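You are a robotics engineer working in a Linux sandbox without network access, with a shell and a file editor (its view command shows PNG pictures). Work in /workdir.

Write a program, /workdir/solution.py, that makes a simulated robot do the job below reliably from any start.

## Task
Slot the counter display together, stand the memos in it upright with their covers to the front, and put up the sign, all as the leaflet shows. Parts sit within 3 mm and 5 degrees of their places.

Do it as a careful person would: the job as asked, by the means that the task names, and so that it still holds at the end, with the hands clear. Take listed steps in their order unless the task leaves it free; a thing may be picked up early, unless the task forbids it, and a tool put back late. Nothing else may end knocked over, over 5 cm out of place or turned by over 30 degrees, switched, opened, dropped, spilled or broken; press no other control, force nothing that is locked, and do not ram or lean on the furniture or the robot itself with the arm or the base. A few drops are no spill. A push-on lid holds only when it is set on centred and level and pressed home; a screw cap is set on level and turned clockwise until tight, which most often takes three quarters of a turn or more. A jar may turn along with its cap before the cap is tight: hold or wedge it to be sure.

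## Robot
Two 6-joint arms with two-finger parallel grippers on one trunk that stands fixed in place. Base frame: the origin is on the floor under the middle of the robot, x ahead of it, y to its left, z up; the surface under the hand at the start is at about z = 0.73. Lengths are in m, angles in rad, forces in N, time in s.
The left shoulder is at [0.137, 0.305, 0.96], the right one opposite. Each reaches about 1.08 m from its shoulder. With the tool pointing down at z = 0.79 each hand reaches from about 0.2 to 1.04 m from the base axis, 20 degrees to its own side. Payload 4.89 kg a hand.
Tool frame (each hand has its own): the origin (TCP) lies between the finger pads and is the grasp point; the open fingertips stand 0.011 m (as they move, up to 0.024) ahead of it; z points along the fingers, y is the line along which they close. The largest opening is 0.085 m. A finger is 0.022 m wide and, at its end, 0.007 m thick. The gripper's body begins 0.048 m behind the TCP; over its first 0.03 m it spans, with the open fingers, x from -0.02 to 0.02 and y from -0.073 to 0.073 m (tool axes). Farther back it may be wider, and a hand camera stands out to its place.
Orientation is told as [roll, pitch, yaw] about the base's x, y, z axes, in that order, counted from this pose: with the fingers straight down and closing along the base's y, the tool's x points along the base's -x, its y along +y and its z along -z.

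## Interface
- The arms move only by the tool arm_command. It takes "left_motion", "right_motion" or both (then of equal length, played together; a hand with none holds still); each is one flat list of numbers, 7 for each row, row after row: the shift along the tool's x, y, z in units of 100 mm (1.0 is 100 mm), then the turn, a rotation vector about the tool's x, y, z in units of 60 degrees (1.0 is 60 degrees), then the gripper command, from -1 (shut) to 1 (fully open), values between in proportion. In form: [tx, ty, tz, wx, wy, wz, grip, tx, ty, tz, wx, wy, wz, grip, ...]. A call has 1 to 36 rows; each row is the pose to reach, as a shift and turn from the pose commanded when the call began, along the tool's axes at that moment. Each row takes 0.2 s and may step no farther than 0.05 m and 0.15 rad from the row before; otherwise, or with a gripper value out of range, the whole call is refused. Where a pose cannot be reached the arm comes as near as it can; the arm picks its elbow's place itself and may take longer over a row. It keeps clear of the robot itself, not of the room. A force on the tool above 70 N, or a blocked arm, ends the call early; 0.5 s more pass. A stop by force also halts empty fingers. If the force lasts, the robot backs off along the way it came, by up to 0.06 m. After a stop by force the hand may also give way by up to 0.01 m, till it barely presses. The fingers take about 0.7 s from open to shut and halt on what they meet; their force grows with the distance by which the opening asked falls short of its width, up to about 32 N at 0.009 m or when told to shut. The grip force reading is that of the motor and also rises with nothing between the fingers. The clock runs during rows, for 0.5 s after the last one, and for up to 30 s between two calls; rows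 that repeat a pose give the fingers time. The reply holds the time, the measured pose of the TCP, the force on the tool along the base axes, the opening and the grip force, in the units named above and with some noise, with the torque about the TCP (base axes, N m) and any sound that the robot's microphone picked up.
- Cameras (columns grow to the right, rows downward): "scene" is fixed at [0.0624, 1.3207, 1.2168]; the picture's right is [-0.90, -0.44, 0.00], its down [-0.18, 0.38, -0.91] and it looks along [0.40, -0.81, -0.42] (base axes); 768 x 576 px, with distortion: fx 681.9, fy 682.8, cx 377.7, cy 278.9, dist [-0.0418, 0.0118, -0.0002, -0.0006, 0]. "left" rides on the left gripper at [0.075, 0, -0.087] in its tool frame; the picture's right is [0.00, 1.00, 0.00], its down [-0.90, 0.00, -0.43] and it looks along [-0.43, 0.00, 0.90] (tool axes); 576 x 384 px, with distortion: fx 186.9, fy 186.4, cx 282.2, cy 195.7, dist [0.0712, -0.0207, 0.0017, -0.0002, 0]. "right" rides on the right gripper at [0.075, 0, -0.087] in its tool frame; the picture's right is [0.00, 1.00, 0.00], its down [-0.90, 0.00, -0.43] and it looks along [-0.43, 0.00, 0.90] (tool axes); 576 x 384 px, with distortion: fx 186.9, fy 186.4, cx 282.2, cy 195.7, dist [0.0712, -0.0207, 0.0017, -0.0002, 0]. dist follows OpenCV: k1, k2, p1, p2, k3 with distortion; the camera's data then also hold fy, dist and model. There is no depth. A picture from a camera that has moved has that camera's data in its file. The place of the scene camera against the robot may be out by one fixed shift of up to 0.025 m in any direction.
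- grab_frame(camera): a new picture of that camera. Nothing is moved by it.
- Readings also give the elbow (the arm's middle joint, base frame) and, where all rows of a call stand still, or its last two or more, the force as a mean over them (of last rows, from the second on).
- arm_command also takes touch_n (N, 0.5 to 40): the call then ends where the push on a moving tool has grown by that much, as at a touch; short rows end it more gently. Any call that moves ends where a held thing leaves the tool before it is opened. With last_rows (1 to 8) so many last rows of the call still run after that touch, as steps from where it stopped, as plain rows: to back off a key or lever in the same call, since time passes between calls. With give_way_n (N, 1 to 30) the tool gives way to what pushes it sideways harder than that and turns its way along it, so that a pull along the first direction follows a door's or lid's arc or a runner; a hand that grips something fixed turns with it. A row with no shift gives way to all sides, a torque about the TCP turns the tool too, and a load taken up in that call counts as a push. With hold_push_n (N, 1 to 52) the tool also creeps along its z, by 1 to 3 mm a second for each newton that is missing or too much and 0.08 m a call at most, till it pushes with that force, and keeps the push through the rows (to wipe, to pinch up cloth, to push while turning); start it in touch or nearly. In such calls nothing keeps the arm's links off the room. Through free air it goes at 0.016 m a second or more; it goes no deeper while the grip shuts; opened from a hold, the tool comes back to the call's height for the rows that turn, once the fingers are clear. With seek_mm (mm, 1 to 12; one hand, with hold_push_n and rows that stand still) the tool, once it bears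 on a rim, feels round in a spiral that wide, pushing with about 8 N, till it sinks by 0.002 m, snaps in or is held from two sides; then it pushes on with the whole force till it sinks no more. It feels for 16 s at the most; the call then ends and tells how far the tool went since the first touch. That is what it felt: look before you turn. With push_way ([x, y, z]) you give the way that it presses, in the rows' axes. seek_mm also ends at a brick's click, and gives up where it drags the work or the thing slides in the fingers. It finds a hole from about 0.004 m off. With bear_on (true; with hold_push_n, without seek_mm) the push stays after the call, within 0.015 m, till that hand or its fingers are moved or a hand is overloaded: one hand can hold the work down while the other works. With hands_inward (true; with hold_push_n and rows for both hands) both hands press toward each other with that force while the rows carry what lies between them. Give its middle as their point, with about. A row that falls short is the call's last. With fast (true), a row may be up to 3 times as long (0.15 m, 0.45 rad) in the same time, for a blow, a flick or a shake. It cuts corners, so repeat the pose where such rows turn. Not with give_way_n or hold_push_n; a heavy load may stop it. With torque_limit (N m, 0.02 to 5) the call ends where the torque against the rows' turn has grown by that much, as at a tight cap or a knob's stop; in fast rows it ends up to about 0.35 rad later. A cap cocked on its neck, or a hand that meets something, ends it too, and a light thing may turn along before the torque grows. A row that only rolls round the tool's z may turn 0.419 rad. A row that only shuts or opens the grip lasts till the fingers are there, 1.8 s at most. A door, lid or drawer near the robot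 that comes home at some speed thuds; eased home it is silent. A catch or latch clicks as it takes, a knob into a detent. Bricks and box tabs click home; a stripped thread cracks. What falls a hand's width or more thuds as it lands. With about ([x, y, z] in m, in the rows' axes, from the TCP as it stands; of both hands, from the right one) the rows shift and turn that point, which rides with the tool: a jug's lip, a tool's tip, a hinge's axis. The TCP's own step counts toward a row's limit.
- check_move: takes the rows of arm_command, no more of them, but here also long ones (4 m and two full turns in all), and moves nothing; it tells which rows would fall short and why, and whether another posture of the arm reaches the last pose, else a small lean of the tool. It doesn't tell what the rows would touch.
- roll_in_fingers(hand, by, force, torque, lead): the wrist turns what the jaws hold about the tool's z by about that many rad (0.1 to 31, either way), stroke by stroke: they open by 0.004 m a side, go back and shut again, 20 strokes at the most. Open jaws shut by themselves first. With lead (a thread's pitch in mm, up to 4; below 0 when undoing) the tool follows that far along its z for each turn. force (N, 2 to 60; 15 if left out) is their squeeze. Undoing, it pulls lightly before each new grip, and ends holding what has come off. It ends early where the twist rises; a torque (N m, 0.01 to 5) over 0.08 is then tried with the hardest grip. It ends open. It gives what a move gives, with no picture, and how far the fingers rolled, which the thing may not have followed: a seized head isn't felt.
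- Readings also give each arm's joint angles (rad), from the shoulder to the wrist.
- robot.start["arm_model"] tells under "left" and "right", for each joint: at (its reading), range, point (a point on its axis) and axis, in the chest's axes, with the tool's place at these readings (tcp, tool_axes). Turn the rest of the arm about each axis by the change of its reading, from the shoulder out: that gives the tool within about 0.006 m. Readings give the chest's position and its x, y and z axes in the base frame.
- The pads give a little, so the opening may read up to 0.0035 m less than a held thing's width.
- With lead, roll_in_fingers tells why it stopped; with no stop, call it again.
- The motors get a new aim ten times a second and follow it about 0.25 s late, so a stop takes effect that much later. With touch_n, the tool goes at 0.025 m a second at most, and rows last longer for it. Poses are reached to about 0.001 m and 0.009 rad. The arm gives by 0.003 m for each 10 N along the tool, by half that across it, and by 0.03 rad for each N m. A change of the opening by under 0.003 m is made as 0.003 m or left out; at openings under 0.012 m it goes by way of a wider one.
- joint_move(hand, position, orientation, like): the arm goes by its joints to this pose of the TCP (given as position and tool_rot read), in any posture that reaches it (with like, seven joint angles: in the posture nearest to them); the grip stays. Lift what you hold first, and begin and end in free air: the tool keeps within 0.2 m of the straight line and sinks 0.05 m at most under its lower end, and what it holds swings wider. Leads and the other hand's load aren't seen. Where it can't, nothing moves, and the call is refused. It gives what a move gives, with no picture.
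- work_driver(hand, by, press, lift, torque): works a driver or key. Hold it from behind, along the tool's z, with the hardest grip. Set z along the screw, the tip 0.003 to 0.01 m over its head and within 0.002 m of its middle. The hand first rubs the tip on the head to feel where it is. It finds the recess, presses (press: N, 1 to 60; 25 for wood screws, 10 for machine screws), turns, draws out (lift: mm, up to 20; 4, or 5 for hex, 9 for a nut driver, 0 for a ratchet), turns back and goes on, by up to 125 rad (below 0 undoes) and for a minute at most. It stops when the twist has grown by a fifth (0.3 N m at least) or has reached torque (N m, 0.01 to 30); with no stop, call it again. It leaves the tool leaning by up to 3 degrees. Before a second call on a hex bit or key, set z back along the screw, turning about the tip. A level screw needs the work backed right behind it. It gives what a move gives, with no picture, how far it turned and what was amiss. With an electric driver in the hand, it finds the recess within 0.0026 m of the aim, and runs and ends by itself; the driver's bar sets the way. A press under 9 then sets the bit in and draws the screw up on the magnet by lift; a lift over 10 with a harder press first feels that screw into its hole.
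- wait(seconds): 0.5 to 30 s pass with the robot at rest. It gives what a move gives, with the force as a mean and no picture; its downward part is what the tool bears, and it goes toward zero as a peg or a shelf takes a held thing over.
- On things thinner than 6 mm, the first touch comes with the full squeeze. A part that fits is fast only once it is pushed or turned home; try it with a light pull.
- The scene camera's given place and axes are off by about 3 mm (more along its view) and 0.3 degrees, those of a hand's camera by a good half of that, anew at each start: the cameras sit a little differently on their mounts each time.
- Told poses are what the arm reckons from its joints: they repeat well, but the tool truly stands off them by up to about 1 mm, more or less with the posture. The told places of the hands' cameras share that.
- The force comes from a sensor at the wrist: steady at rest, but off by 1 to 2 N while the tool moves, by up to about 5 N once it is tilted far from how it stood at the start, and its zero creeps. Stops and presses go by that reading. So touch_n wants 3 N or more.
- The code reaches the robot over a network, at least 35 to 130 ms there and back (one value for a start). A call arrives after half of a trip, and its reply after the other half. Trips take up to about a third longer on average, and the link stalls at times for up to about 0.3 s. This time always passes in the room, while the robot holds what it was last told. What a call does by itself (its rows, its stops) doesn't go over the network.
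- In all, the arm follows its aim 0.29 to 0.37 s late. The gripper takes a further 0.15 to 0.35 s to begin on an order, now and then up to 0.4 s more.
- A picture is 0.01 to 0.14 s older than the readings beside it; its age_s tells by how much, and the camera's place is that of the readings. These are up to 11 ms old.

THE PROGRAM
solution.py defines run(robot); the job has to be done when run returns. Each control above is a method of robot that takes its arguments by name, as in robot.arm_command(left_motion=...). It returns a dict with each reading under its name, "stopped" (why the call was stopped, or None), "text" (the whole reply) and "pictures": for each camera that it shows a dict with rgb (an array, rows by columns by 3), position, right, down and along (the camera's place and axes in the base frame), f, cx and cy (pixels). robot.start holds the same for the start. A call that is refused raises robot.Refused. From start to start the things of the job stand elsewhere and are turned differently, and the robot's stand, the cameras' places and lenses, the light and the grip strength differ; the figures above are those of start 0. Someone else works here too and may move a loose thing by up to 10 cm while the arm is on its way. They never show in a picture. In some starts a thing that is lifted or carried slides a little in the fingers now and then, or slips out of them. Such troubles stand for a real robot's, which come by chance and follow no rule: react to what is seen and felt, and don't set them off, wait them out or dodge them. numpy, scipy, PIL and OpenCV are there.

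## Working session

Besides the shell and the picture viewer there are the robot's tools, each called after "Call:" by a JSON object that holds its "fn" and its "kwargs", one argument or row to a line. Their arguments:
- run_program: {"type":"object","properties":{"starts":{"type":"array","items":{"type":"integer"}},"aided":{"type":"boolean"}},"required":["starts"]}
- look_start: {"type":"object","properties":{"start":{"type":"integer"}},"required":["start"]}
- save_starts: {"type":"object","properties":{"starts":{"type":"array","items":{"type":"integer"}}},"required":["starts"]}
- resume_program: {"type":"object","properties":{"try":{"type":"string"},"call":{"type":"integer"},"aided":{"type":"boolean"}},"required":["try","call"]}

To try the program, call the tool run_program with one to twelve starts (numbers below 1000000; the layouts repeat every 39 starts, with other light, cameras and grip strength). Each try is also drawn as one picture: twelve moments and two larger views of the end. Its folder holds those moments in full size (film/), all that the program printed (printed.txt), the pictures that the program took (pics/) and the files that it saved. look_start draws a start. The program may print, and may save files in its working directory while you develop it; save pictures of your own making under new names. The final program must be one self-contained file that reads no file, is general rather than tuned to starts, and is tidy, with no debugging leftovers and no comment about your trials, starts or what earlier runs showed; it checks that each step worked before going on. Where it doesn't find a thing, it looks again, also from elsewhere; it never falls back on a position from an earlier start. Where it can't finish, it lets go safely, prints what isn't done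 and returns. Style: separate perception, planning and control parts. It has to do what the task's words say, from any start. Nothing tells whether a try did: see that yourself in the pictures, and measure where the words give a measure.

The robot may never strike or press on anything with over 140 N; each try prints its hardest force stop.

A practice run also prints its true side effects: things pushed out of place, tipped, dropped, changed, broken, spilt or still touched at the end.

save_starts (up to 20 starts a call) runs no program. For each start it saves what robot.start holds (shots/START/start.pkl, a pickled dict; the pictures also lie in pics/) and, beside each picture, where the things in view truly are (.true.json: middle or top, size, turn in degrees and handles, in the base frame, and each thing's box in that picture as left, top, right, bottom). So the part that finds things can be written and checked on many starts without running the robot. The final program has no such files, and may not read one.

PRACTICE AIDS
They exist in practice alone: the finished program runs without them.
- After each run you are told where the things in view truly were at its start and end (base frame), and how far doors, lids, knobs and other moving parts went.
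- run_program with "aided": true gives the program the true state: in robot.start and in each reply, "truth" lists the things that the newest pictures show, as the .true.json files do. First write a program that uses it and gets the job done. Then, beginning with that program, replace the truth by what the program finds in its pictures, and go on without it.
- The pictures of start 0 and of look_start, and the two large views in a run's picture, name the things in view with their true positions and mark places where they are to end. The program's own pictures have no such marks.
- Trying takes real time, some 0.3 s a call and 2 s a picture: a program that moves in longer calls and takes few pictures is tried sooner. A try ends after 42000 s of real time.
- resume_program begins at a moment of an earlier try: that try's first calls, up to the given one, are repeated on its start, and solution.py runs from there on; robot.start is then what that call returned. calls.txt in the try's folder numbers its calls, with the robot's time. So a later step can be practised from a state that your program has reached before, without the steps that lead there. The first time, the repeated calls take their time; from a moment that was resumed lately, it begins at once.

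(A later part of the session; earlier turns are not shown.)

```bash
cd /workdir && cat src/a_geometry.py src/b_kit.py
```

```text
"""Slot the counter display together, stand the memos in it and put up the sign.

The file has five parts: geometry, the kit, perception, planning and control.
Lengths are in metres, except in the kit's drawings, which are in millimetres.
"""
import itertools
from collections import namedtuple
from functools import cached_property, lru_cache

import cv2
import numpy as np
from scipy.spatial.transform import Rotation

# ======================================================================================
# Geometry
# ======================================================================================

MM = 0.001
DEG = np.pi / 180
UP = np.array([0.0, 0.0, 1.0])
FINGERS_DOWN = np.diag([-1.0, 1.0, -1.0])
inv = np.linalg.inv
norm = np.linalg.norm


def unit(v):
    v = np.asarray(v, float)
    return v / np.maximum(norm(v, axis=-1, keepdims=True), 1e-12)


def wrap(angle):
    return (angle + np.pi) % (2 * np.pi) - np.pi


def pose(place=(0, 0, 0), turn=(0, 0, 0)):
    """A 4 x 4 pose from a place and a rotation vector or matrix."""
    turn = np.asarray(turn, float)
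    T = np.eye(4)
    T[:3, :3] = turn if turn.ndim == 2 else Rotation.from_rotvec(turn).as_matrix()
    T[:3, 3] = place
    return T


def standing(x, y, z, yaw=0.0):
    return pose((x, y, z), (0, 0, yaw))


def twist(T):
    """The shift and the rotation vector of a pose, as six numbers."""
    return np.r_[T[:3, 3], Rotation.from_matrix(T[:3, :3]).as_rotvec()]


def untwist(six):
    return pose(six[:3], six[3:])


def spread(x=0.0, y=0.0, z=0.0, roll=0.0, pitch=0.0, yaw=0.0):
    """How far a pose may be off, along and about its own axes, in millimetres and degrees."""
    return np.array([x * MM, y * MM, z * MM, roll * DEG, pitch * DEG, yaw * DEG])


def shifted(T, by):
    return pose(by) @ T


def carry(T, points):
    return np.asarray(points) @ T[:3, :3].T + T[:3, 3]


def heading(T):
    return np.arctan2(T[1, 0], T[0, 0])


def line(start, end, step, turn_step=0.14):
    """Poses along the straight way from start (left out) to end."""
    shift = end[:3, 3] - start[:3, 3]
    turn = twist(inv(start) @ end)[3:]
    count = int(max(1, np.ceil(norm(shift) / step - 1e-6), np.ceil(norm(turn) / turn_step)))
    return [shifted(start @ pose(turn=turn * k / count), shift * k / count) for k in range(1, count + 1)]


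class Boxes:
    """A set of oriented boxes: what hides things from a camera and what a hand must avoid."""

    def __init__(self, frames=(), halves=()):
        self.frames = np.array(frames, float).reshape(-1, 4, 4)
        self.halves = np.array(halves, float).reshape(-1, 3)

    @staticmethod
    def drawn(*spans):
        """Boxes given as (x0, x1, y0, y1, z0, z1) in millimetres."""
        spans = np.array(spans, float).reshape(-1, 3, 2) * MM
        return Boxes([pose(s.mean(1)) for s in spans], abs(spans[..., 1] - spans[..., 0]) / 2)

    @staticmethod
    def bars(starts, ends, across, halves):
        """Boxes that run from point to point, with the given half widths."""
        along = unit(ends - starts)
        side = unit(np.cross(along, across))
        frames = np.zeros(along.shape[:-1] + (4, 4))
        frames[..., :3, :] = np.stack([np.cross(side, along), side, along, (starts + ends) / 2], -1)
        frames[..., 3, 3] = 1
        length = norm(ends - starts, axis=-1)[..., None] / 2
        return Boxes(frames, np.concatenate([np.broadcast_to(halves, length.shape[:-1] + (2,)), length], -1))

    @staticmethod
    def join(sets):
        sets = [Boxes()] + list(sets)
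        return Boxes(np.concatenate([s.frames for s in sets]), np.concatenate([s.halves for s in sets]))

    def at(self, T):
        """These boxes at a pose, or at each of several poses."""
        frames = np.asarray(T).reshape(-1, 1, 4, 4) @ self.frames
        return Boxes(frames, np.tile(self.halves, (len(frames), 1)))

    def grown(self, by):
        return Boxes(self.frames, np.maximum(self.halves + by, 1e-5))

    def corners(self):
        signs = np.array(list(itertools.product((-1, 1), repeat=3)))
        local = signs * self.halves[:, None]
        return (local @ self.frames[:, :3, :3].transpose(0, 2, 1) + self.frames[:, None, :3, 3]).reshape(-1, 3)

    def gaps(self, other, enough=0.05):
        """Each box's least distance to other boxes (below zero where they overlap), up to enough."""
        span, other_span = ((abs(b.frames[:, :3, :3]) @ b.halves[..., None])[..., 0] for b in (self, other))
        near = np.ones((len(span), len(other_span)), bool)
        for k in range(3):
            near &= abs(other.frames[:, k, 3] - self.frames[:, k, 3, None]) < span[:, k, None] + other_span[:, k] + enough
        least, pairs = np.full(len(span), float(enough)), np.argwhere(near)
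        for first in range(0, len(pairs), 20000):
            i, j = pairs[first:first + 20000].T
            np.minimum.at(least, i, self._apart(self.frames[i], self.halves[i], other.frames[j], other.halves[j]))
        return least

    @staticmethod
    def _apart(frames, halves, other_frames, other_halves):
        """For pairs of boxes, the widest gap along any of the axes that may separate them."""
        a, b = frames[:, :3, :3].transpose(0, 2, 1), other_frames[:, :3, :3].transpose(0, 2, 1)
        crossed = np.cross(a[:, :, None], b[:, None]).reshape(-1, 9, 3)
        crossed = np.where(norm(crossed, axis=-1, keepdims=True) > 1e-3, unit(crossed), a[:, :1])
        axes = np.concatenate([a, b, crossed], 1)
        reach = (abs(axes @ frames[:, :3, :3]) @ halves[..., None]
                 + abs(axes @ other_frames[:, :3, :3]) @ other_halves[..., None])
        return (abs(axes @ (other_frames[:, :3, 3:] - frames[:, :3, 3:])) - reach).max(1)[:, 0]

    def gap(self, other, enough=0.05):
        return self.gaps(other, enough).min(initial=enough)

    def gaps_at(self, poses, other, enough=0.05):
        """The gap to other boxes with these boxes at each of several poses."""
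        return self.at(poses).gaps(other, enough).reshape(-1, len(self.frames)).min(1, initial=enough)

    def hide(self, eye, points):
        """Which points are hidden from the eye by one of the boxes."""
        hidden = np.zeros(len(points), bool)
        rays = points - eye
        length = norm(rays, axis=1)
        for T, half in zip(self.frames, self.halves):
            middle = T[:3, 3] - eye
            ahead = rays @ middle / length
            near = np.nonzero((middle @ middle - ahead ** 2 < half @ half) & ~hidden)[0]
            if len(near):
                origin, way = -middle @ T[:3, :3], rays[near] @ T[:3, :3] + 1e-12
                a, b = (-half - origin) / way, (half - origin) / way
                enter, leave = np.minimum(a, b).max(1), np.maximum(a, b).min(1)
                hidden[near] = (enter < leave) & (enter < 1) & (leave > 0)
        return hidden


class Arm:
    """Closed-form kinematics of one arm, in the posture that it has at the start."""

    JOINTS = [0, 1, 3, 4, 5, 6]
    LINK_HALVES = np.array([0.062, 0.06, 0.045, 0.045, 0.045, 0.042])

    def __init__(self, model, chest):
        point = np.array(model["point"])[self.JOINTS] + chest
        axis = unit(np.array(model["axis"])[self.JOINTS])
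        tool = pose(np.array(model["tcp"]) + chest, np.array(model["tool_axes"]).T)
        side, along = axis[1], tool[:3, 2]
        self.limits = np.array(model["range"])[self.JOINTS]
        self.foot = point[0]
        self.hand = (tool[:3, 3] - point[4]) @ along
        wrist = tool[:3, 3] - self.hand * along
        self.upper, self.fore, self.link = (
            norm(np.cross(v, side)) for v in (point[2] - point[1], point[3] - point[2], wrist - point[3]))
        self.offset = (wrist - self.foot) @ side
        ways = [UP, side, side, side, np.cross(along, side), along]
        self.signs = np.sign([a @ w for a, w in zip(axis, ways)])
        self.zero = np.array(model["at"])[self.JOINTS] - self.signs * self._angles(tool)

    def _angles(self, T):
        along = T[..., :3, 2]
        wrist = T[..., :3, 3] - self.hand * along - self.foot
        with np.errstate(invalid="ignore"):
            swing = (np.arctan2(wrist[..., 1], wrist[..., 0])
                     - np.arcsin(self.offset / norm(wrist[..., :2], axis=-1)))
            ahead = np.stack([np.cos(swing), np.sin(swing), 0 * swing], -1)
            side = np.cross(UP, ahead)
            link = unit(np.cross(along, side))
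            end = wrist - self.link * link
            r, h = (end * ahead).sum(-1), end[..., 2]
            elbow = np.arccos((r * r + h * h - self.upper ** 2 - self.fore ** 2) / (2 * self.upper * self.fore))
        shoulder = np.arctan2(r, h) - np.arctan2(self.fore * np.sin(elbow), self.upper + self.fore * np.cos(elbow))
        pitch = np.arctan2((link * ahead).sum(-1), link[..., 2]) - shoulder - elbow
        lean = np.arctan2((along * side).sum(-1), (along * np.cross(side, link)).sum(-1))
        x = T[..., :3, 0]
        roll = np.arctan2(-(x * np.cross(along, link)).sum(-1), -(x * link).sum(-1))
        return np.stack([swing, shoulder, elbow, pitch, lean, roll], -1)

    def joints(self, T):
        """The joint angles for tool poses; not a number where out of reach."""
        middle = self.limits.mean(1)
        return middle + wrap(self.zero + self.signs * self._angles(np.asarray(T)) - middle)

    def lean(self, q):
        """How far the tool leans out of the arm's plane. The wrist is singular at a right angle."""
        return q[..., 4] - self.zero[4]

    def _chain(self, q):
        swing, shoulder, elbow, pitch, lean, roll = np.moveaxis((q - self.zero) * self.signs, -1, 0)[..., None]
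        ahead = np.concatenate([np.cos(swing), np.sin(swing), 0 * swing], -1)
        side = np.cross(UP, ahead)
        upper, fore, link = (np.sin(a) * ahead + np.cos(a) * UP
                             for a in (shoulder, shoulder + elbow, shoulder + elbow + pitch))
        along = np.cos(lean) * np.cross(side, link) + np.sin(lean) * side
        x = -np.cos(roll) * link - np.sin(roll) * np.cross(along, link)
        bend = self.foot + self.upper * upper
        end = bend + self.fore * fore
        across = self.offset * side
        wrist = end + across + self.link * link
        return (self.foot + across, bend + across, bend, end, end + across, wrist), x, along

    def tool(self, q):
        """The tool poses for joint angles."""
        chain, x, along = self._chain(q)
        T = np.zeros(q.shape[:-1] + (4, 4))
        T[..., :3, :] = np.stack([x, np.cross(along, x), along, chain[-1] + self.hand * along], -1)
        T[..., 3, 3] = 1
        return T

    def links(self, q):
        """The arm's links as boxes, for one posture or several."""
        chain, _, along = self._chain(q)
        points = np.stack(chain + (chain[-1] + 0.1 * along,), -2)
        starts, ends = points[..., :-1, :], points[..., 1:, :]
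        beyond = unit(ends - starts) * self.LINK_HALVES[:, None]
        return Boxes.bars(starts - beyond, ends + beyond * [[1], [1], [1], [1], [1], [0]],
                          np.array([0.01, 0.02, 1.0]), np.c_[self.LINK_HALVES, self.LINK_HALVES])


# ======================================================================================
# The kit: shapes of its parts, and their places as the leaflet shows them.
# A part's frame: x along its face, y through it from front to back, z up from its foot.
# ======================================================================================

TABLE_Z = 0.73
X, Y, Z = np.eye(3)


class Shape:
    """Solid boxes, sampled edges (each with the normals of its two faces) and coloured marks."""

    def __init__(self, name, *spans):
        self.name = name
        self.boxes = Boxes.drawn(*spans)
        self.edges = np.zeros((0, 4, 3))
        self.marks = []

    def edge(self, a, b, face, other_face, spacing=4.0):
        a, b = np.array(a, float), np.array(b, float)
        count = int(round(norm(b - a) / spacing))
        rows = [[(a + (b - a) * (k + 0.5) / count) * MM, unit(b - a), face, other_face] for k in range(count)]
        self.edges = np.concatenate([self.edges, np.reshape(rows, (-1, 4, 3))])
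        return self

    def prism(self, outline, low, high, axis=1, spacing=4.0):
        """The edges of an anticlockwise outline that is drawn out along one axis."""
        def point(uv, w):
            return np.insert(np.array(uv, float), axis, w)

        ends = list(zip(outline, outline[1:] + outline[:1]))
        rims = [unit(point((b[1] - a[1], a[0] - b[0]), 0)) for a, b in ends]
        for k, (a, b) in enumerate(ends):
            for w, sign in ((low, -1), (high, 1)):
                self.edge(point(a, w), point(b, w), rims[k], point((0, 0), sign), spacing)
            if rims[k] @ rims[k - 1] < 0.8:
                self.edge(point(a, low), point(a, high), rims[k], rims[k - 1], spacing)
        return self

    def block(self, x0, x1, y0, y1, z0, z1, spacing=4.0):
        return self.prism([(x0, z0), (x1, z0), (x1, z1), (x0, z1)], y0, y1, spacing=spacing)

    def mark(self, look, xs, ys, z, weight=1.0):
        """Points with this look from wherever they are seen (or seldom, with a weight below 0).

        A look is a colour, or "edge": one along x, or with a weight below 0 one along y.
        """
        self.marks.append((look, np.array(list(itertools.product(xs, ys, [z])), float) * MM, weight))
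        return self


SLOTS_X = (-132, -44, 44, 132)
RAILS_YZ = ((-28.5, 12), (-9.5, 42), (9.5, 72), (28.5, 72))
POCKETS_X = (-88, 0, 88)
POCKETS_YZ = ((-19, 12), (0, 42), (19, 72))
SIGN_XYZ = (154, 0, 4)
TOP_STEP_Y = 25.8
COLUMNS = ("orange", "teal", "purple")


def base_shape():
    end, side, low, high, slot, wall, hole = 164, 44.3, -11.7, 7.3, 2.3, 36.8, 4.3
    shape = Shape("base", (-end, end, -side, side, 0, 12), (-end, end, low, side, 0, 42),
                  (-end, end, high, side, 0, 72))
    shape.prism([(-side, 0), (side, 0), (side, 72), (high, 72), (high, 42), (low, 42), (low, 12), (-side, 12)],
                -end, end, axis=0, spacing=6)
    stairs = [(-wall, 12), (low, 12), (low, 42), (high, 42), (high, 72), (wall, 72)]
    for x in SLOTS_X:
        for (a, b), face in zip(zip(stairs, stairs[1:]), itertools.cycle((Z, -Y))):
            for sign in (-1, 1):
                shape.edge((x + sign * slot, *a), (x + sign * slot, *b), face, face, 2.5)
        for y, z in (stairs[0], stairs[-1]):
            shape.edge((x - 1, y, z), (x + 1, y, z), Z, Z, 1)
    x, y = SIGN_XYZ[:2]
    for sign in (-1, 1):
        shape.edge((x + sign * hole, y - 3, 42), (x + sign * hole, y + 3, 42), Z, Z, 1.5)
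        shape.edge((x - 3, y + sign * hole, 42), (x + 3, y + sign * hole, 42), Z, Z, 1.5)
    along = range(-156, 157, 24)
    shape.mark("walnut", along, (14, 37), 72).mark("walnut", along, (-37, 0, 37), 12)
    shape.mark("walnut", along, (52,), 72, -0.4).mark("walnut", along, (-52,), 12, -0.4)
    shape.mark("walnut", (-172, 172), (14, 37), 72, -0.3).mark("walnut", (-172, 172), (-37, -14), 12, -0.3)
    return shape.mark("edge", along, (side,), 72, 0.6).mark("edge", along, (-side,), 12, 0.4)


def upright_shape():
    shape = Shape("upright", (-36.5, -26, -2, 2, 0, 28), (-36.5, -31, -2, 2, 0, 46), (-26, -7, -2, 2, 0, 58),
                  (-20, -12, -2, 2, 0, 70), (-7, 36.5, -2, 2, 0, 88), (2, 36.5, -2, 2, 0, 106))
    shape.mark("birch", (-20, 0, 15, 30), (0,), 40).mark("birch", (5, 20, 32), (0,), 84)
    shape.mark("birch", (-46, 46), (0,), 40, -0.5).mark("edge", (8, 20, 32), (0,), 106, 0.6)
    return shape.prism([
        (-35.5, 0), (35.5, 0), (36.5, 1), (36.5, 104.3), (35, 106), (32.3, 106), (30.8, 104.3), (30.8, 88),
        (26.2, 88), (26.2, 104.3), (24.7, 106), (13.3, 106), (11.8, 104.3), (11.8, 88), (7.2, 88), (7.2, 103),
        (5.5, 105.7), (-6, 80), (-7.2, 74), (-7.2, 58), (-11.8, 58), (-11.8, 73), (-13.5, 75.7), (-25, 50),
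        (-26.2, 44), (-26.2, 28), (-30.8, 28), (-30.8, 44.3), (-32.3, 46), (-35, 46), (-36.5, 44.3), (-36.5, 1),
    ], -2, 2, spacing=3)


def rail_shape(name, colour):
    outline = [(-144, 40), (-144, 1.5), (-142.5, 0)]
    for x in SLOTS_X:
        outline += [(x - 3.8, 0), (x - 2.3, 1.5), (x - 2.3, 20), (x + 2.3, 20), (x + 2.3, 1.5), (x + 3.8, 0)]
    shape = Shape(name, (-144, 144, -2, 2, 0, 40))
    shape.prism(outline + [(142.5, 0), (144, 1.5), (144, 40)], -2, 2, spacing=4.5)
    for sign in (-1, 1):
        shape.edge((sign * 144, -1, 40), (sign * 144, 1, 40), Z, sign * X, 0.7)
    along = range(-135, 136, 30)
    shape.mark("edge", along, (0,), 40).mark(colour, along, (0,), 24, 3.0 if colour == "crimson" else 0.3)
    return shape.mark("crimson", (-155, 155), (0,), 24, -0.5)


def memo_shape():
    shape = Shape("memo", (-40.5, 40.5, -4, 4, 0, 127))
    shape.block(-35.5, 40.5, -4, 4, 0, 127)
    shape.mark("cover", (-25, 0, 30), (0,), 84).mark("cover", (-50, 50), (0,), 106, -0.4)
    shape.mark("edge", (-30, -10, 10, 33), (0,), 127).mark("plain", (-25, 0, 30), (0,), 127, 0.4)
    return shape.edge((40.5, -2.5, 127), (40.5, 2.5, 127), Z, X, 1)


def sign_shape():
    shape = Shape("sign", (-4, 4, -4, 4, 0, 122), (4, 54, -1, 1, 84, 120))
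    shape.block(-4, 4, -4, 4, 0, 122, 3)
    return shape.block(4, 54, -1, 1, 84, 120, 3).mark("yellow", (15, 30, 45), (0,), 104)


def leaflet_shape():
    """An A3 sheet that leans back by 30 degrees on its stand."""
    slope, face = np.array([0, 0.5, 0.866]), np.array([0, -0.866, 0.5])
    shape = Shape("leaflet", (-210, 210, 10, 190, 0, 6))
    sheet = Boxes.bars(np.zeros((1, 3)), 300 * MM * slope[None], X, np.array([210, 2]) * MM).at(pose(-3 * MM * face))
    shape.boxes = Boxes.join([shape.boxes, sheet])
    corners = [-210 * X, 210 * X, 210 * X + 297 * slope, -210 * X + 297 * slope]
    for a, b in zip(corners, corners[1:] + corners[:1]):
        shape.edge(a, b, face, face, 8)
    panels = (-165, -135, -65, -35, 35, 65, 135, 165)
    for xs, up, weight in ((panels, 218, 1), (panels, 135, 1), ((-130, -100, -75, 20, 90, 160), 48, 1),
                           ((-200, -185, -25, -5, 200), 48, -0.7), ((-203, -100, 0, 97, 203), 135, -0.7)):
        shape.mark("dark", xs, (up * slope[1],), up * slope[2], weight)
    return shape.mark("edge", range(-200, 201, 40), (297 * slope[1],), 297 * slope[2])


def rack_shape(name, *spans):
    shape = Shape(name, *spans)
    for span in spans:
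        x0, x1, y0, y1, _, top = span
        shape.block(*span, spacing=6).mark("wood", (x0 + 8, 0, x1 - 8), (y0 + 8, y1 - 8), top, 0.5)
    return shape


BASE, UPRIGHT, MEMO, SIGN, LEAFLET = base_shape(), upright_shape(), memo_shape(), sign_shape(), leaflet_shape()
NAME_RAIL, RAIL = rail_shape("name rail", "crimson"), rail_shape("rail", "plain")
UPRIGHT_RACK = rack_shape("upright rack", (-31, 31, -76.4, 76.4, 0, 22.6), (-20, 20, -112, -76.4, 0, 30))
RAIL_RACK = rack_shape("rail rack", (-108.5, 108.5, -70, 70, 0, 17))
LONG_RACK = rack_shape("long memo rack", (-29.4, 29.4, -102, 102, 0, 30))
SHORT_RACK = rack_shape("short memo rack", (-29.4, 29.4, -81, 81, 0, 30))

RACK_PLAY = {UPRIGHT: spread(0.8, 0.4, 0.1, 1.2, 0.1, 0.3), SIGN: spread(0.7, 0.7, 0.3, 2.5, 2.5, 4),
             NAME_RAIL: spread(1, 0.4, 0.1, 2, 0.03, 0.2), RAIL: spread(1, 0.4, 0.1, 2, 0.03, 0.2),
             MEMO: spread(1, 0.6, 0.1, 1.2, 0.1, 0.5)}
RACK_SEATS = {
    UPRIGHT_RACK: [(UPRIGHT, standing(0, y * MM, 6 * MM)) for y in (60, 20, -20, -60)]
    + [(SIGN, standing(0, -96.5 * MM, 8.5 * MM, -90 * DEG))],
    RAIL_RACK: [(NAME_RAIL if y < -50 else RAIL, standing(0, y * MM, 6 * MM)) for y in (-54, -18, 18, 54)],
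    LONG_RACK: [(MEMO, standing(0, y * MM, 6 * MM)) for y in (-84, -42, 0, 42, 84)],
    SHORT_RACK: [(MEMO, standing(0, y * MM, 6 * MM)) for y in (-63, -21, 21, 63)],
}


WIDEST = 0.085
CAMERA_PLACE = np.array([0.075, 0, -0.087])


def finger_tip(opening):
    """How far the fingertips stand ahead of the TCP, in millimetres."""
    return 24 - 57 + np.sqrt(57 ** 2 - (opening / MM / 2 - 6.2) ** 2)


def gripper_boxes(opening, with_camera=True):
    """The gripper in the tool frame."""
    w, tip = opening / MM / 2, finger_tip(opening)
    spans = [(-20, 20, -25, 25, -75, -48), (-30, 30, -43, 43, -95, -68), (-39, 39, -39, 39, -145, -88),
             (-57, -28, -18, 18, -120, -78)]
    if with_camera:
        spans += [(30, 101, -16, 16, -132, -96), (78, 96, -16, 16, -96, -82)]
    starts, ends, halves = [], [], []
    for s in (-1, 1):
        spans += [(-11, 11, s * w, s * (w + 6.5), tip - 37.5, tip),
                  (-7.5, 7.5, s * w, s * (w + 13.3), tip - 45, tip - 6)]
        inner, outer = (0, s * (w + 7), tip - 44), (0, s * (w + 24), tip - 50)
        starts += [inner, outer, inner]
        ends += [(0, s * 13, -77), (0, s * (58 + w / 4), -72 - w / 2.5), outer]
        halves += [(19.5, 7), (14, 7.5), (8, 6)]
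    starts, ends = np.array(starts) * MM, np.array(ends) * MM
    beyond = unit(ends - starts) * 6 * MM
    return Boxes.join([Boxes.drawn(*spans), Boxes.bars(starts - beyond, ends + beyond, X, np.array(halves) * MM)])


class Body:
    """A thing in the room: its shape, its pose on whatever carries it, and its play about its seat there."""

    def __init__(self, shape, local, parent=None, play=None):
        self.shape, self.local, self.parent = shape, local, parent
        self.seat, self.play = local, play
        self.colour = None

    @property
    def pose(self):
        return self.local if self.parent is None else self.parent.pose @ self.local

    @property
    def boxes(self):
        return self.shape.boxes.at(self.pose)

    def lineage(self):
        return [self] + (self.parent.lineage() if self.parent else [])

    def hand_to(self, parent, play, seat=None):
        """Change what carries this body, leaving it where it is."""
        self.local = self.pose if parent is None else inv(parent.pose) @ self.pose
        self.parent, self.play, self.seat = parent, play, self.local if seat is None else seat
```

```bash
cd /workdir && cat src/c_vision.py src/d_survey.py
```

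```text
# ======================================================================================
# Perception
# ======================================================================================

class Mount:
    """The correction to a camera's told pose (local), which lies within its play round a first guess (seat).

    A firm one belongs to the hand that does the work: things are measured against it.
    """

    def __init__(self, play, seat=np.eye(4), firm=False):
        self.local = self.seat = seat
        self.play, self.firm = play, firm


class View:
    """One picture with its camera, and the robot's own parts as they stood when it was taken."""

    def __init__(self, picture, mount, robot_boxes):
        axes = np.array([picture["right"], picture["down"], picture["along"]], float).T
        self.told = pose(picture["position"], Rotation.from_matrix(axes).as_matrix())
        self.focal = np.array([picture["f"], picture.get("fy", picture["f"])], float)
        self.centre = np.array([picture["cx"], picture["cy"]], float)
        self.dist = np.array(picture.get("dist", np.zeros(5)), float)
        self.mount, self.robot_boxes = mount, robot_boxes
        self.rgb = np.asarray(picture["rgb"], np.uint8)
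        self.size = np.array(self.rgb.shape[1::-1])
        self.corner = 1.05 * norm(self.size / 2 / self.focal)
        mix = np.array([[0.3, 0.5, 0.2], [1.0, -1.0, 0.0], [0.4, 0.4, -0.8]], np.float32)
        self.tones = cv2.transform(np.log(self.rgb.astype(np.float32) + 25), mix)
        self.tones[..., 1:] = cv2.GaussianBlur(self.tones[..., 1:], (0, 0), 0.6)

    @property
    def pose(self):
        return self.told @ self.mount.local

    @cached_property
    def hues(self):
        """Lightness, red over green and yellow over blue, as logarithms, with the bright parts as white."""
        logs = np.log(self.rgb.astype(np.float32) + 8)
        light = logs.mean(2)
        white = (light >= np.percentile(light, 60)) & (self.rgb.max(2) < 250)
        cast = np.median((logs - light[..., None])[white], 0) if white.any() else 0
        mix = np.array([[1 / 3, 1 / 3, 1 / 3], [1, -1, 0], [0.5, 0.5, -1]], np.float32)
        return cv2.transform(logs - np.float32(cast + np.percentile(light, 85)), mix)

    def project(self, points):
        """The pixels of points; far outside the picture for those that are out of view."""
        T = self.pose
        q = (points - T[:3, 3]) @ T[:3, :3]
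        depth = np.maximum(q[..., 2], 1e-4)
        x, y = q[..., 0] / depth, q[..., 1] / depth
        r = x * x + y * y
        k1, k2, p1, p2, k3 = self.dist
        scale = 1 + r * (k1 + r * (k2 + r * k3))
        bent = np.stack([x * scale + 2 * p1 * x * y + p2 * (r + 2 * x * x),
                         y * scale + p1 * (r + 2 * y * y) + 2 * p2 * x * y], -1)
        return np.where(r[..., None] < self.corner ** 2, bent * self.focal + self.centre, -1000.0)

    def inside(self, pixels, margin=3):
        return ((pixels > margin) & (pixels < self.size - 1 - margin)).all(-1)

    def sees(self, points, boxes):
        """Which points are in the picture and hidden neither by the boxes nor by the robot."""
        seen = self.inside(self.project(points))
        for hiding in (self.robot_boxes, boxes):
            seen[seen] = ~hiding.hide(self.pose[:3, 3], points[seen])
        return seen

    @staticmethod
    def sample(image, pixels):
        grid = pixels.astype(np.float32).reshape(len(pixels), -1, 2)
        values = cv2.remap(image, grid[..., 0], grid[..., 1], cv2.INTER_LINEAR, borderMode=cv2.BORDER_REPLICATE)
        return values.reshape(pixels.shape[:-1] + image.shape[2:])


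class Trace:
    """The edge samples of one body that one view can see, and what the picture shows across them."""

    STEP = 0.5
    FAINT = 0.05

    def __init__(self, view, body, hiding):
        self.view, self.body = view, body
        T = body.pose
        edges = body.shape.edges
        points = carry(T, edges[:, 0])
        sight = unit(view.pose[:3, 3] - points)
        turned = edges[:, 1:] @ T[:3, :3].T
        facing = (turned[:, 1:] * sight[:, None]).sum(-1).max(1) > 0.03
        facing &= abs((turned[:, 0] * sight).sum(-1)) < 0.99
        facing[facing] = view.sees(points[facing] + 0.001 * sight[facing], hiding)
        self.edges = edges[facing]

    def look(self, reach):
        """Project the samples, and measure the contrast along each one's normal, so many pixels far."""
        view, T = self.view, self.body.pose
        self.points = carry(T, self.edges[:, 0])
        self.pixels = view.project(self.points)
        slopes = (view.project(self.points[:, None] + 1e-4 * np.eye(3)) - self.pixels[:, None]) / 1e-4
        along = unit(np.einsum("ni,nij->nj", self.edges[:, 1] @ T[:3, :3].T, slopes))
        self.normal = along[:, ::-1] * (1, -1)
        self.gain = np.einsum("nij,nj->ni", slopes, self.normal)
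        offsets = np.arange(-reach - 1.5, reach + 1.6, self.STEP)
        across = self.pixels[:, None] + offsets[:, None] * self.normal[:, None]
        tones = sum(view.sample(view.tones, across + side * along[:, None]) for side in (-0.8, 0, 0.8)) / 3
        tones = tones[:, 2:] + 2 * tones[:, 1:-1] + tones[:, :-2]
        self.contrast = norm(tones[:, 2:] - tones[:, :-2], axis=-1) / 4
        self.offsets = offsets[2:-2]

    def peaks(self):
        c = self.contrast
        top = (c[:, 1:-1] >= c[:, :-2]) & (c[:, 1:-1] > c[:, 2:])
        bend = np.maximum(2 * c[:, 1:-1] - c[:, :-2] - c[:, 2:], 1e-9)
        at = self.offsets[1:-1] + self.STEP * np.clip((c[:, 2:] - c[:, :-2]) / (2 * bend), -0.5, 0.5)
        strength = c[:, 1:-1] ** 2 / (c[:, 1:-1] ** 2 + self.FAINT ** 2)
        return at, strength * top

    def nearest(self, width):
        """For each sample the offset of the likeliest edge in the picture, and the trust in it."""
        at, strength = self.peaks()
        trust = strength * np.exp(-0.5 * (at / width) ** 2)
        pick = np.arange(len(at)), trust.argmax(1)
        return at[pick], trust[pick]

    def rewards(self, width):
        """For each sample and each offset, how near a clear edge it lies."""
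        strength = self.peaks()[1].astype(np.float32)
        table = strength.copy()
        for k in range(1, min(int(2.5 * width / self.STEP) + 1, strength.shape[1])):
            fade = np.float32(np.exp(-0.5 * (k * self.STEP / width) ** 2))
            table[:, k:] = np.maximum(table[:, k:], fade * strength[:, :-k])
            table[:, :-k] = np.maximum(table[:, :-k], fade * strength[:, k:])
        return table

    def leverage(self, frame):
        """Pixels along each normal for a shift along, and a turn about, the axes of a frame."""
        R = frame[:3, :3]
        return np.c_[self.gain @ R, np.cross(self.points - frame[:3, 3], self.gain) @ R]

    def swell(self):
        """Pixels along each normal by which a part may look thicker than it is. The fit allows for that."""
        return 0.3 * MM * (self.gain @ self.body.pose[:3, 1]) * np.sign(self.edges[:, 0, 1])


Match = namedtuple("Match", "share count")


class Fitter:
    """Moves bodies, and corrects cameras, until the bodies' edges lie on those in the pictures."""

    def __init__(self, bodies):
        self.bodies = bodies

    def traces(self, views, bodies):
        shown = list(dict.fromkeys(list(self.bodies) + list(bodies)))
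        boxes = {b: b.boxes for b in shown}
        traces = []
        for body in bodies:
            hiding = Boxes.join(boxes[b].grown(-0.0004 if b is body else 0.0002) for b in shown)
            traces += [Trace(view, body, hiding) for view in views]
        return [t for t in traces if len(t.edges)]

    def match(self, views, bodies):
        """The share of the bodies' visible edges that the pictures bear out, and their number."""
        trust = [np.zeros(0)]
        for trace in self.traces(views, bodies):
            trace.look(2)
            trust.append(trace.nearest(0.8)[1])
        trust = np.concatenate(trust)
        return Match(trust.sum() / max(len(trust), 1), len(trust))

    def search(self, views, bodies, mover, span, pivot=np.eye(4), tries=6000):
        """Shift and turn the mover, within the span, to where the bodies' edges fit best."""
        traces = self.traces(views, bodies)
        if not traces:
            return
        free = np.nonzero(span)[0]
        levers = []
        for trace in traces:
            trace.look(1)
            frame = trace.view.pose if isinstance(mover, Mount) else mover.pose @ pivot
            levers.append(trace.leverage(frame)[:, free] * span[free] * (-1 if isinstance(mover, Mount) else 1))
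        lever = np.concatenate(levers)
        pixels = np.maximum(np.percentile(abs(lever), 85, axis=0), 0.3)
        step = max(0.7, (np.prod(2 * pixels + 1) / tries) ** (1 / len(free)))
        reach = int(min(60, np.percentile(abs(lever).sum(1), 95) + 3))
        tables = []
        for trace in traces:
            trace.look(reach)
            tables.append(trace.rewards(0.75 * step))
        table = np.concatenate(tables)
        table = np.pad(table - table.mean(1, keepdims=True), ((0, 0), (1, 1)))
        grid = np.array(list(itertools.product(*(np.linspace(-1, 1, 2 * int(np.ceil(p / step)) + 1) for p in pixels))))
        rows = np.arange(0, len(table), max(1, len(table) // 1200))
        index = (grid @ lever[rows].T / Trace.STEP + table.shape[1] / 2).astype(np.int32)
        score = table[rows, np.clip(index, 0, table.shape[1] - 1)].sum(1)
        move = np.zeros(6)
        move[free] = grid[np.argmax(score * (1 - 0.03 * (grid ** 2).sum(1)))] * span[free]
        mover.local = mover.local @ pivot @ untwist(move) @ inv(pivot)
        if step > 1.0:
            finer = np.zeros(6)
            finer[free] = span[free] * np.minimum(1, 1.6 * step / pixels)
            self.search(views, bodies, mover, finer, pivot, tries)

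    def refine(self, views, bodies, movers, homes=None, widths=(1.5, 1.0, 0.7, 0.7)):
        """Least squares over the movers (bodies or mounts), each with a spread.

        The spread counts from a mover's entry in homes, or else from where it is now.
        Returns how far each mover may still be off.
        """
        homes = {m: (homes or {}).get(m, m.local) for m in movers}
        slots = {m: slice(6 * k, 6 * k + 6) for k, m in enumerate(movers)}
        prior = np.diag(1 / (np.concatenate(list(movers.values())) ** 2 + 1e-14))
        traces = self.traces(views, bodies)
        for width in widths:
            normal = prior.copy()
            pull = -prior @ np.concatenate([twist(inv(homes[m]) @ m.local) for m in movers])
            for trace in traces:
                trace.look(3)
                offset, trust = trace.nearest(width)
                lever = np.zeros((len(offset), len(pull)))
                for mover in trace.body.lineage():
                    if mover in slots:
                        lever[:, slots[mover]] = trace.leverage(mover.pose)
                if trace.view.mount in slots:
                    lever[:, slots[trace.view.mount]] = -trace.leverage(trace.view.pose)
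                weight, swell = trust / 0.6 ** 2, trace.swell()
                weighted = lever.T * weight
                weighted -= np.outer(weighted @ swell, weight * swell) / (weight @ swell ** 2 + 1)
                normal += weighted @ lever
                pull += weighted @ offset
            step = np.linalg.solve(normal, pull)
            for mover in movers:
                mover.local = mover.local @ untwist(step[slots[mover]])
        doubts = np.sqrt(np.diag(inv(normal)))
        return {m: doubts[slots[m]] for m in movers}


def ramp(value, low, high):
    return np.clip((value - low) / (high - low), 0, 1)


def colour_shares(hues):
    """How much each pixel looks like each of the kit's colours, from 0 to 1."""
    light, red, yellow = np.moveaxis(hues, -1, 0)
    wood = ramp(yellow, 0.1, 0.2) * ramp(red, 0.02, 0.1) * ramp(red + yellow, 1.0, 0.8)
    teal, purple = ramp(red, -0.1, -0.3), ramp(yellow, -0.1, -0.22) * ramp(red, -0.1, 0.0)
    orange = ramp(red + yellow, 0.65, 0.85) * ramp(yellow, 0.2, 0.35) * ramp(red, 0.2, 0.3)
    return {"wood": wood, "walnut": wood * ramp(light, 0.15, -0.45), "birch": wood * ramp(light, -1.0, -0.6),
            "teal": teal, "purple": purple, "orange": orange, "cover": np.maximum.reduce([teal, purple, orange]),
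            "crimson": ramp(red - yellow, 0.35, 0.6) * ramp(red, 0.4, 0.6), "yellow": ramp(yellow - red, 0.35, 0.6),
            "plain": ramp(np.hypot(red, yellow), 0.25, 0.12), "dark": ramp(light, -0.2, -0.6)}


class Survey:
    """What several views agree on at each spot of level planes over the table."""

    CELL = 0.004

    def __init__(self, views, low, high):
        self.views, self.layers = views, {}
        self.low = np.array(low[:2], float)
        self.size = 2 * np.ceil((np.array(high[:2]) - self.low) / self.CELL / 2).astype(int)

    def layer(self, height):
        level = round(height / self.CELL)
        if level not in self.layers:
            spots = self.low + (2 * np.stack(np.indices(self.size // 2), -1) + 0.5) * self.CELL
            points = np.insert(spots, 2, TABLE_Z + level * self.CELL, axis=-1)
            sums, weights = {}, 0.1
            for view in self.views:
                looks, weight = self._looks(view, points)
                sums = {name: sums.get(name, 0) + weight * look for name, look in looks.items()}
                weights = weights + weight
            self.layers[level] = {name: (total / weights).astype(np.float32) for name, total in sums.items()}
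        return self.layers[level]

    def _looks(self, view, points):
        def to_cells(image):
            return cv2.resize(image, tuple(self.size[::-1].tolist()), interpolation=cv2.INTER_AREA)

        sight = view.pose[:3, 3] - points
        seen = view.sees(points.reshape(-1, 3), Boxes()).reshape(points.shape[:2])
        sharp = np.minimum(1, view.focal[0] * 0.0025 * sight[..., 2] / (sight ** 2).sum(-1)).clip(0) ** 2
        weight = to_cells(cv2.erode(seen.astype(np.float32), np.ones((3, 3))) * sharp)
        fine = cv2.resize(view.project(points).astype(np.float32), None, fx=4, fy=4)
        hues = view.sample(view.hues, fine)
        dx, dy = (cv2.Sobel(hues, cv2.CV_32F, *order, scale=1 / 8) for order in ((0, 1), (1, 0)))
        xx, yy, xy = (cv2.GaussianBlur((a * b).sum(-1), (0, 0), 1.0) for a, b in ((dx, dx), (dy, dy), (dx, dy)))
        energy = xx + yy + 0.04 ** 2
        looks = {"cos": to_cells((yy - xx) / energy), "sin": to_cells(-2 * xy / energy)}
        return {**colour_shares(to_cells(hues)), **looks}, weight

    def places(self, members, count, yaws):
        """The likeliest poses, each with its score, of a group of (shape, pose within the group)."""
        marks = [(look, carry(T, points), weight / len(points), heading(T))
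                 for shape, T in members for look, points, weight in shape.marks]
        total = sum(max(weight, 0) * len(points) for _, points, weight, _ in marks)
        pad = int(max(norm(points[:, :2], axis=1).max() for _, points, _, _ in marks) / self.CELL) + 2
        found = []
        for yaw in yaws:
            score = np.zeros(self.size, np.float32)
            for look, points, weight, turn in marks:
                layer, twice = self.layer(points[0, 2]), 2 * (yaw + turn)
                image = layer[look] if look != "edge" else cv2.addWeighted(
                    layer["cos"], np.cos(twice), layer["sin"], np.sin(twice), 0)
                image = cv2.copyMakeBorder(image * np.float32(weight / total), *[pad] * 4, cv2.BORDER_CONSTANT)
                for i, j in np.round(carry(standing(0, 0, 0, yaw), points)[:, :2] / self.CELL).astype(int) + pad:
                    score += image[i:i + self.size[0], j:j + self.size[1]]
            peaks = np.argwhere((score == cv2.dilate(score, np.ones((7, 7)))) & (score > 0.6 * score.max()))
            found += [(score[tuple(at)], *(self.low + at * self.CELL), yaw) for at in peaks]
        best = []
        for score, x, y, yaw in sorted(found, reverse=True):
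            if all(np.hypot(x - b[1], y - b[2]) > 0.025 or abs(wrap(yaw - b[3])) > 15 * DEG for b in best):
                best.append((score, x, y, yaw))
            if len(best) == count:
                break
        return [(score, standing(x, y, TABLE_Z, yaw)) for score, x, y, yaw in best]
```

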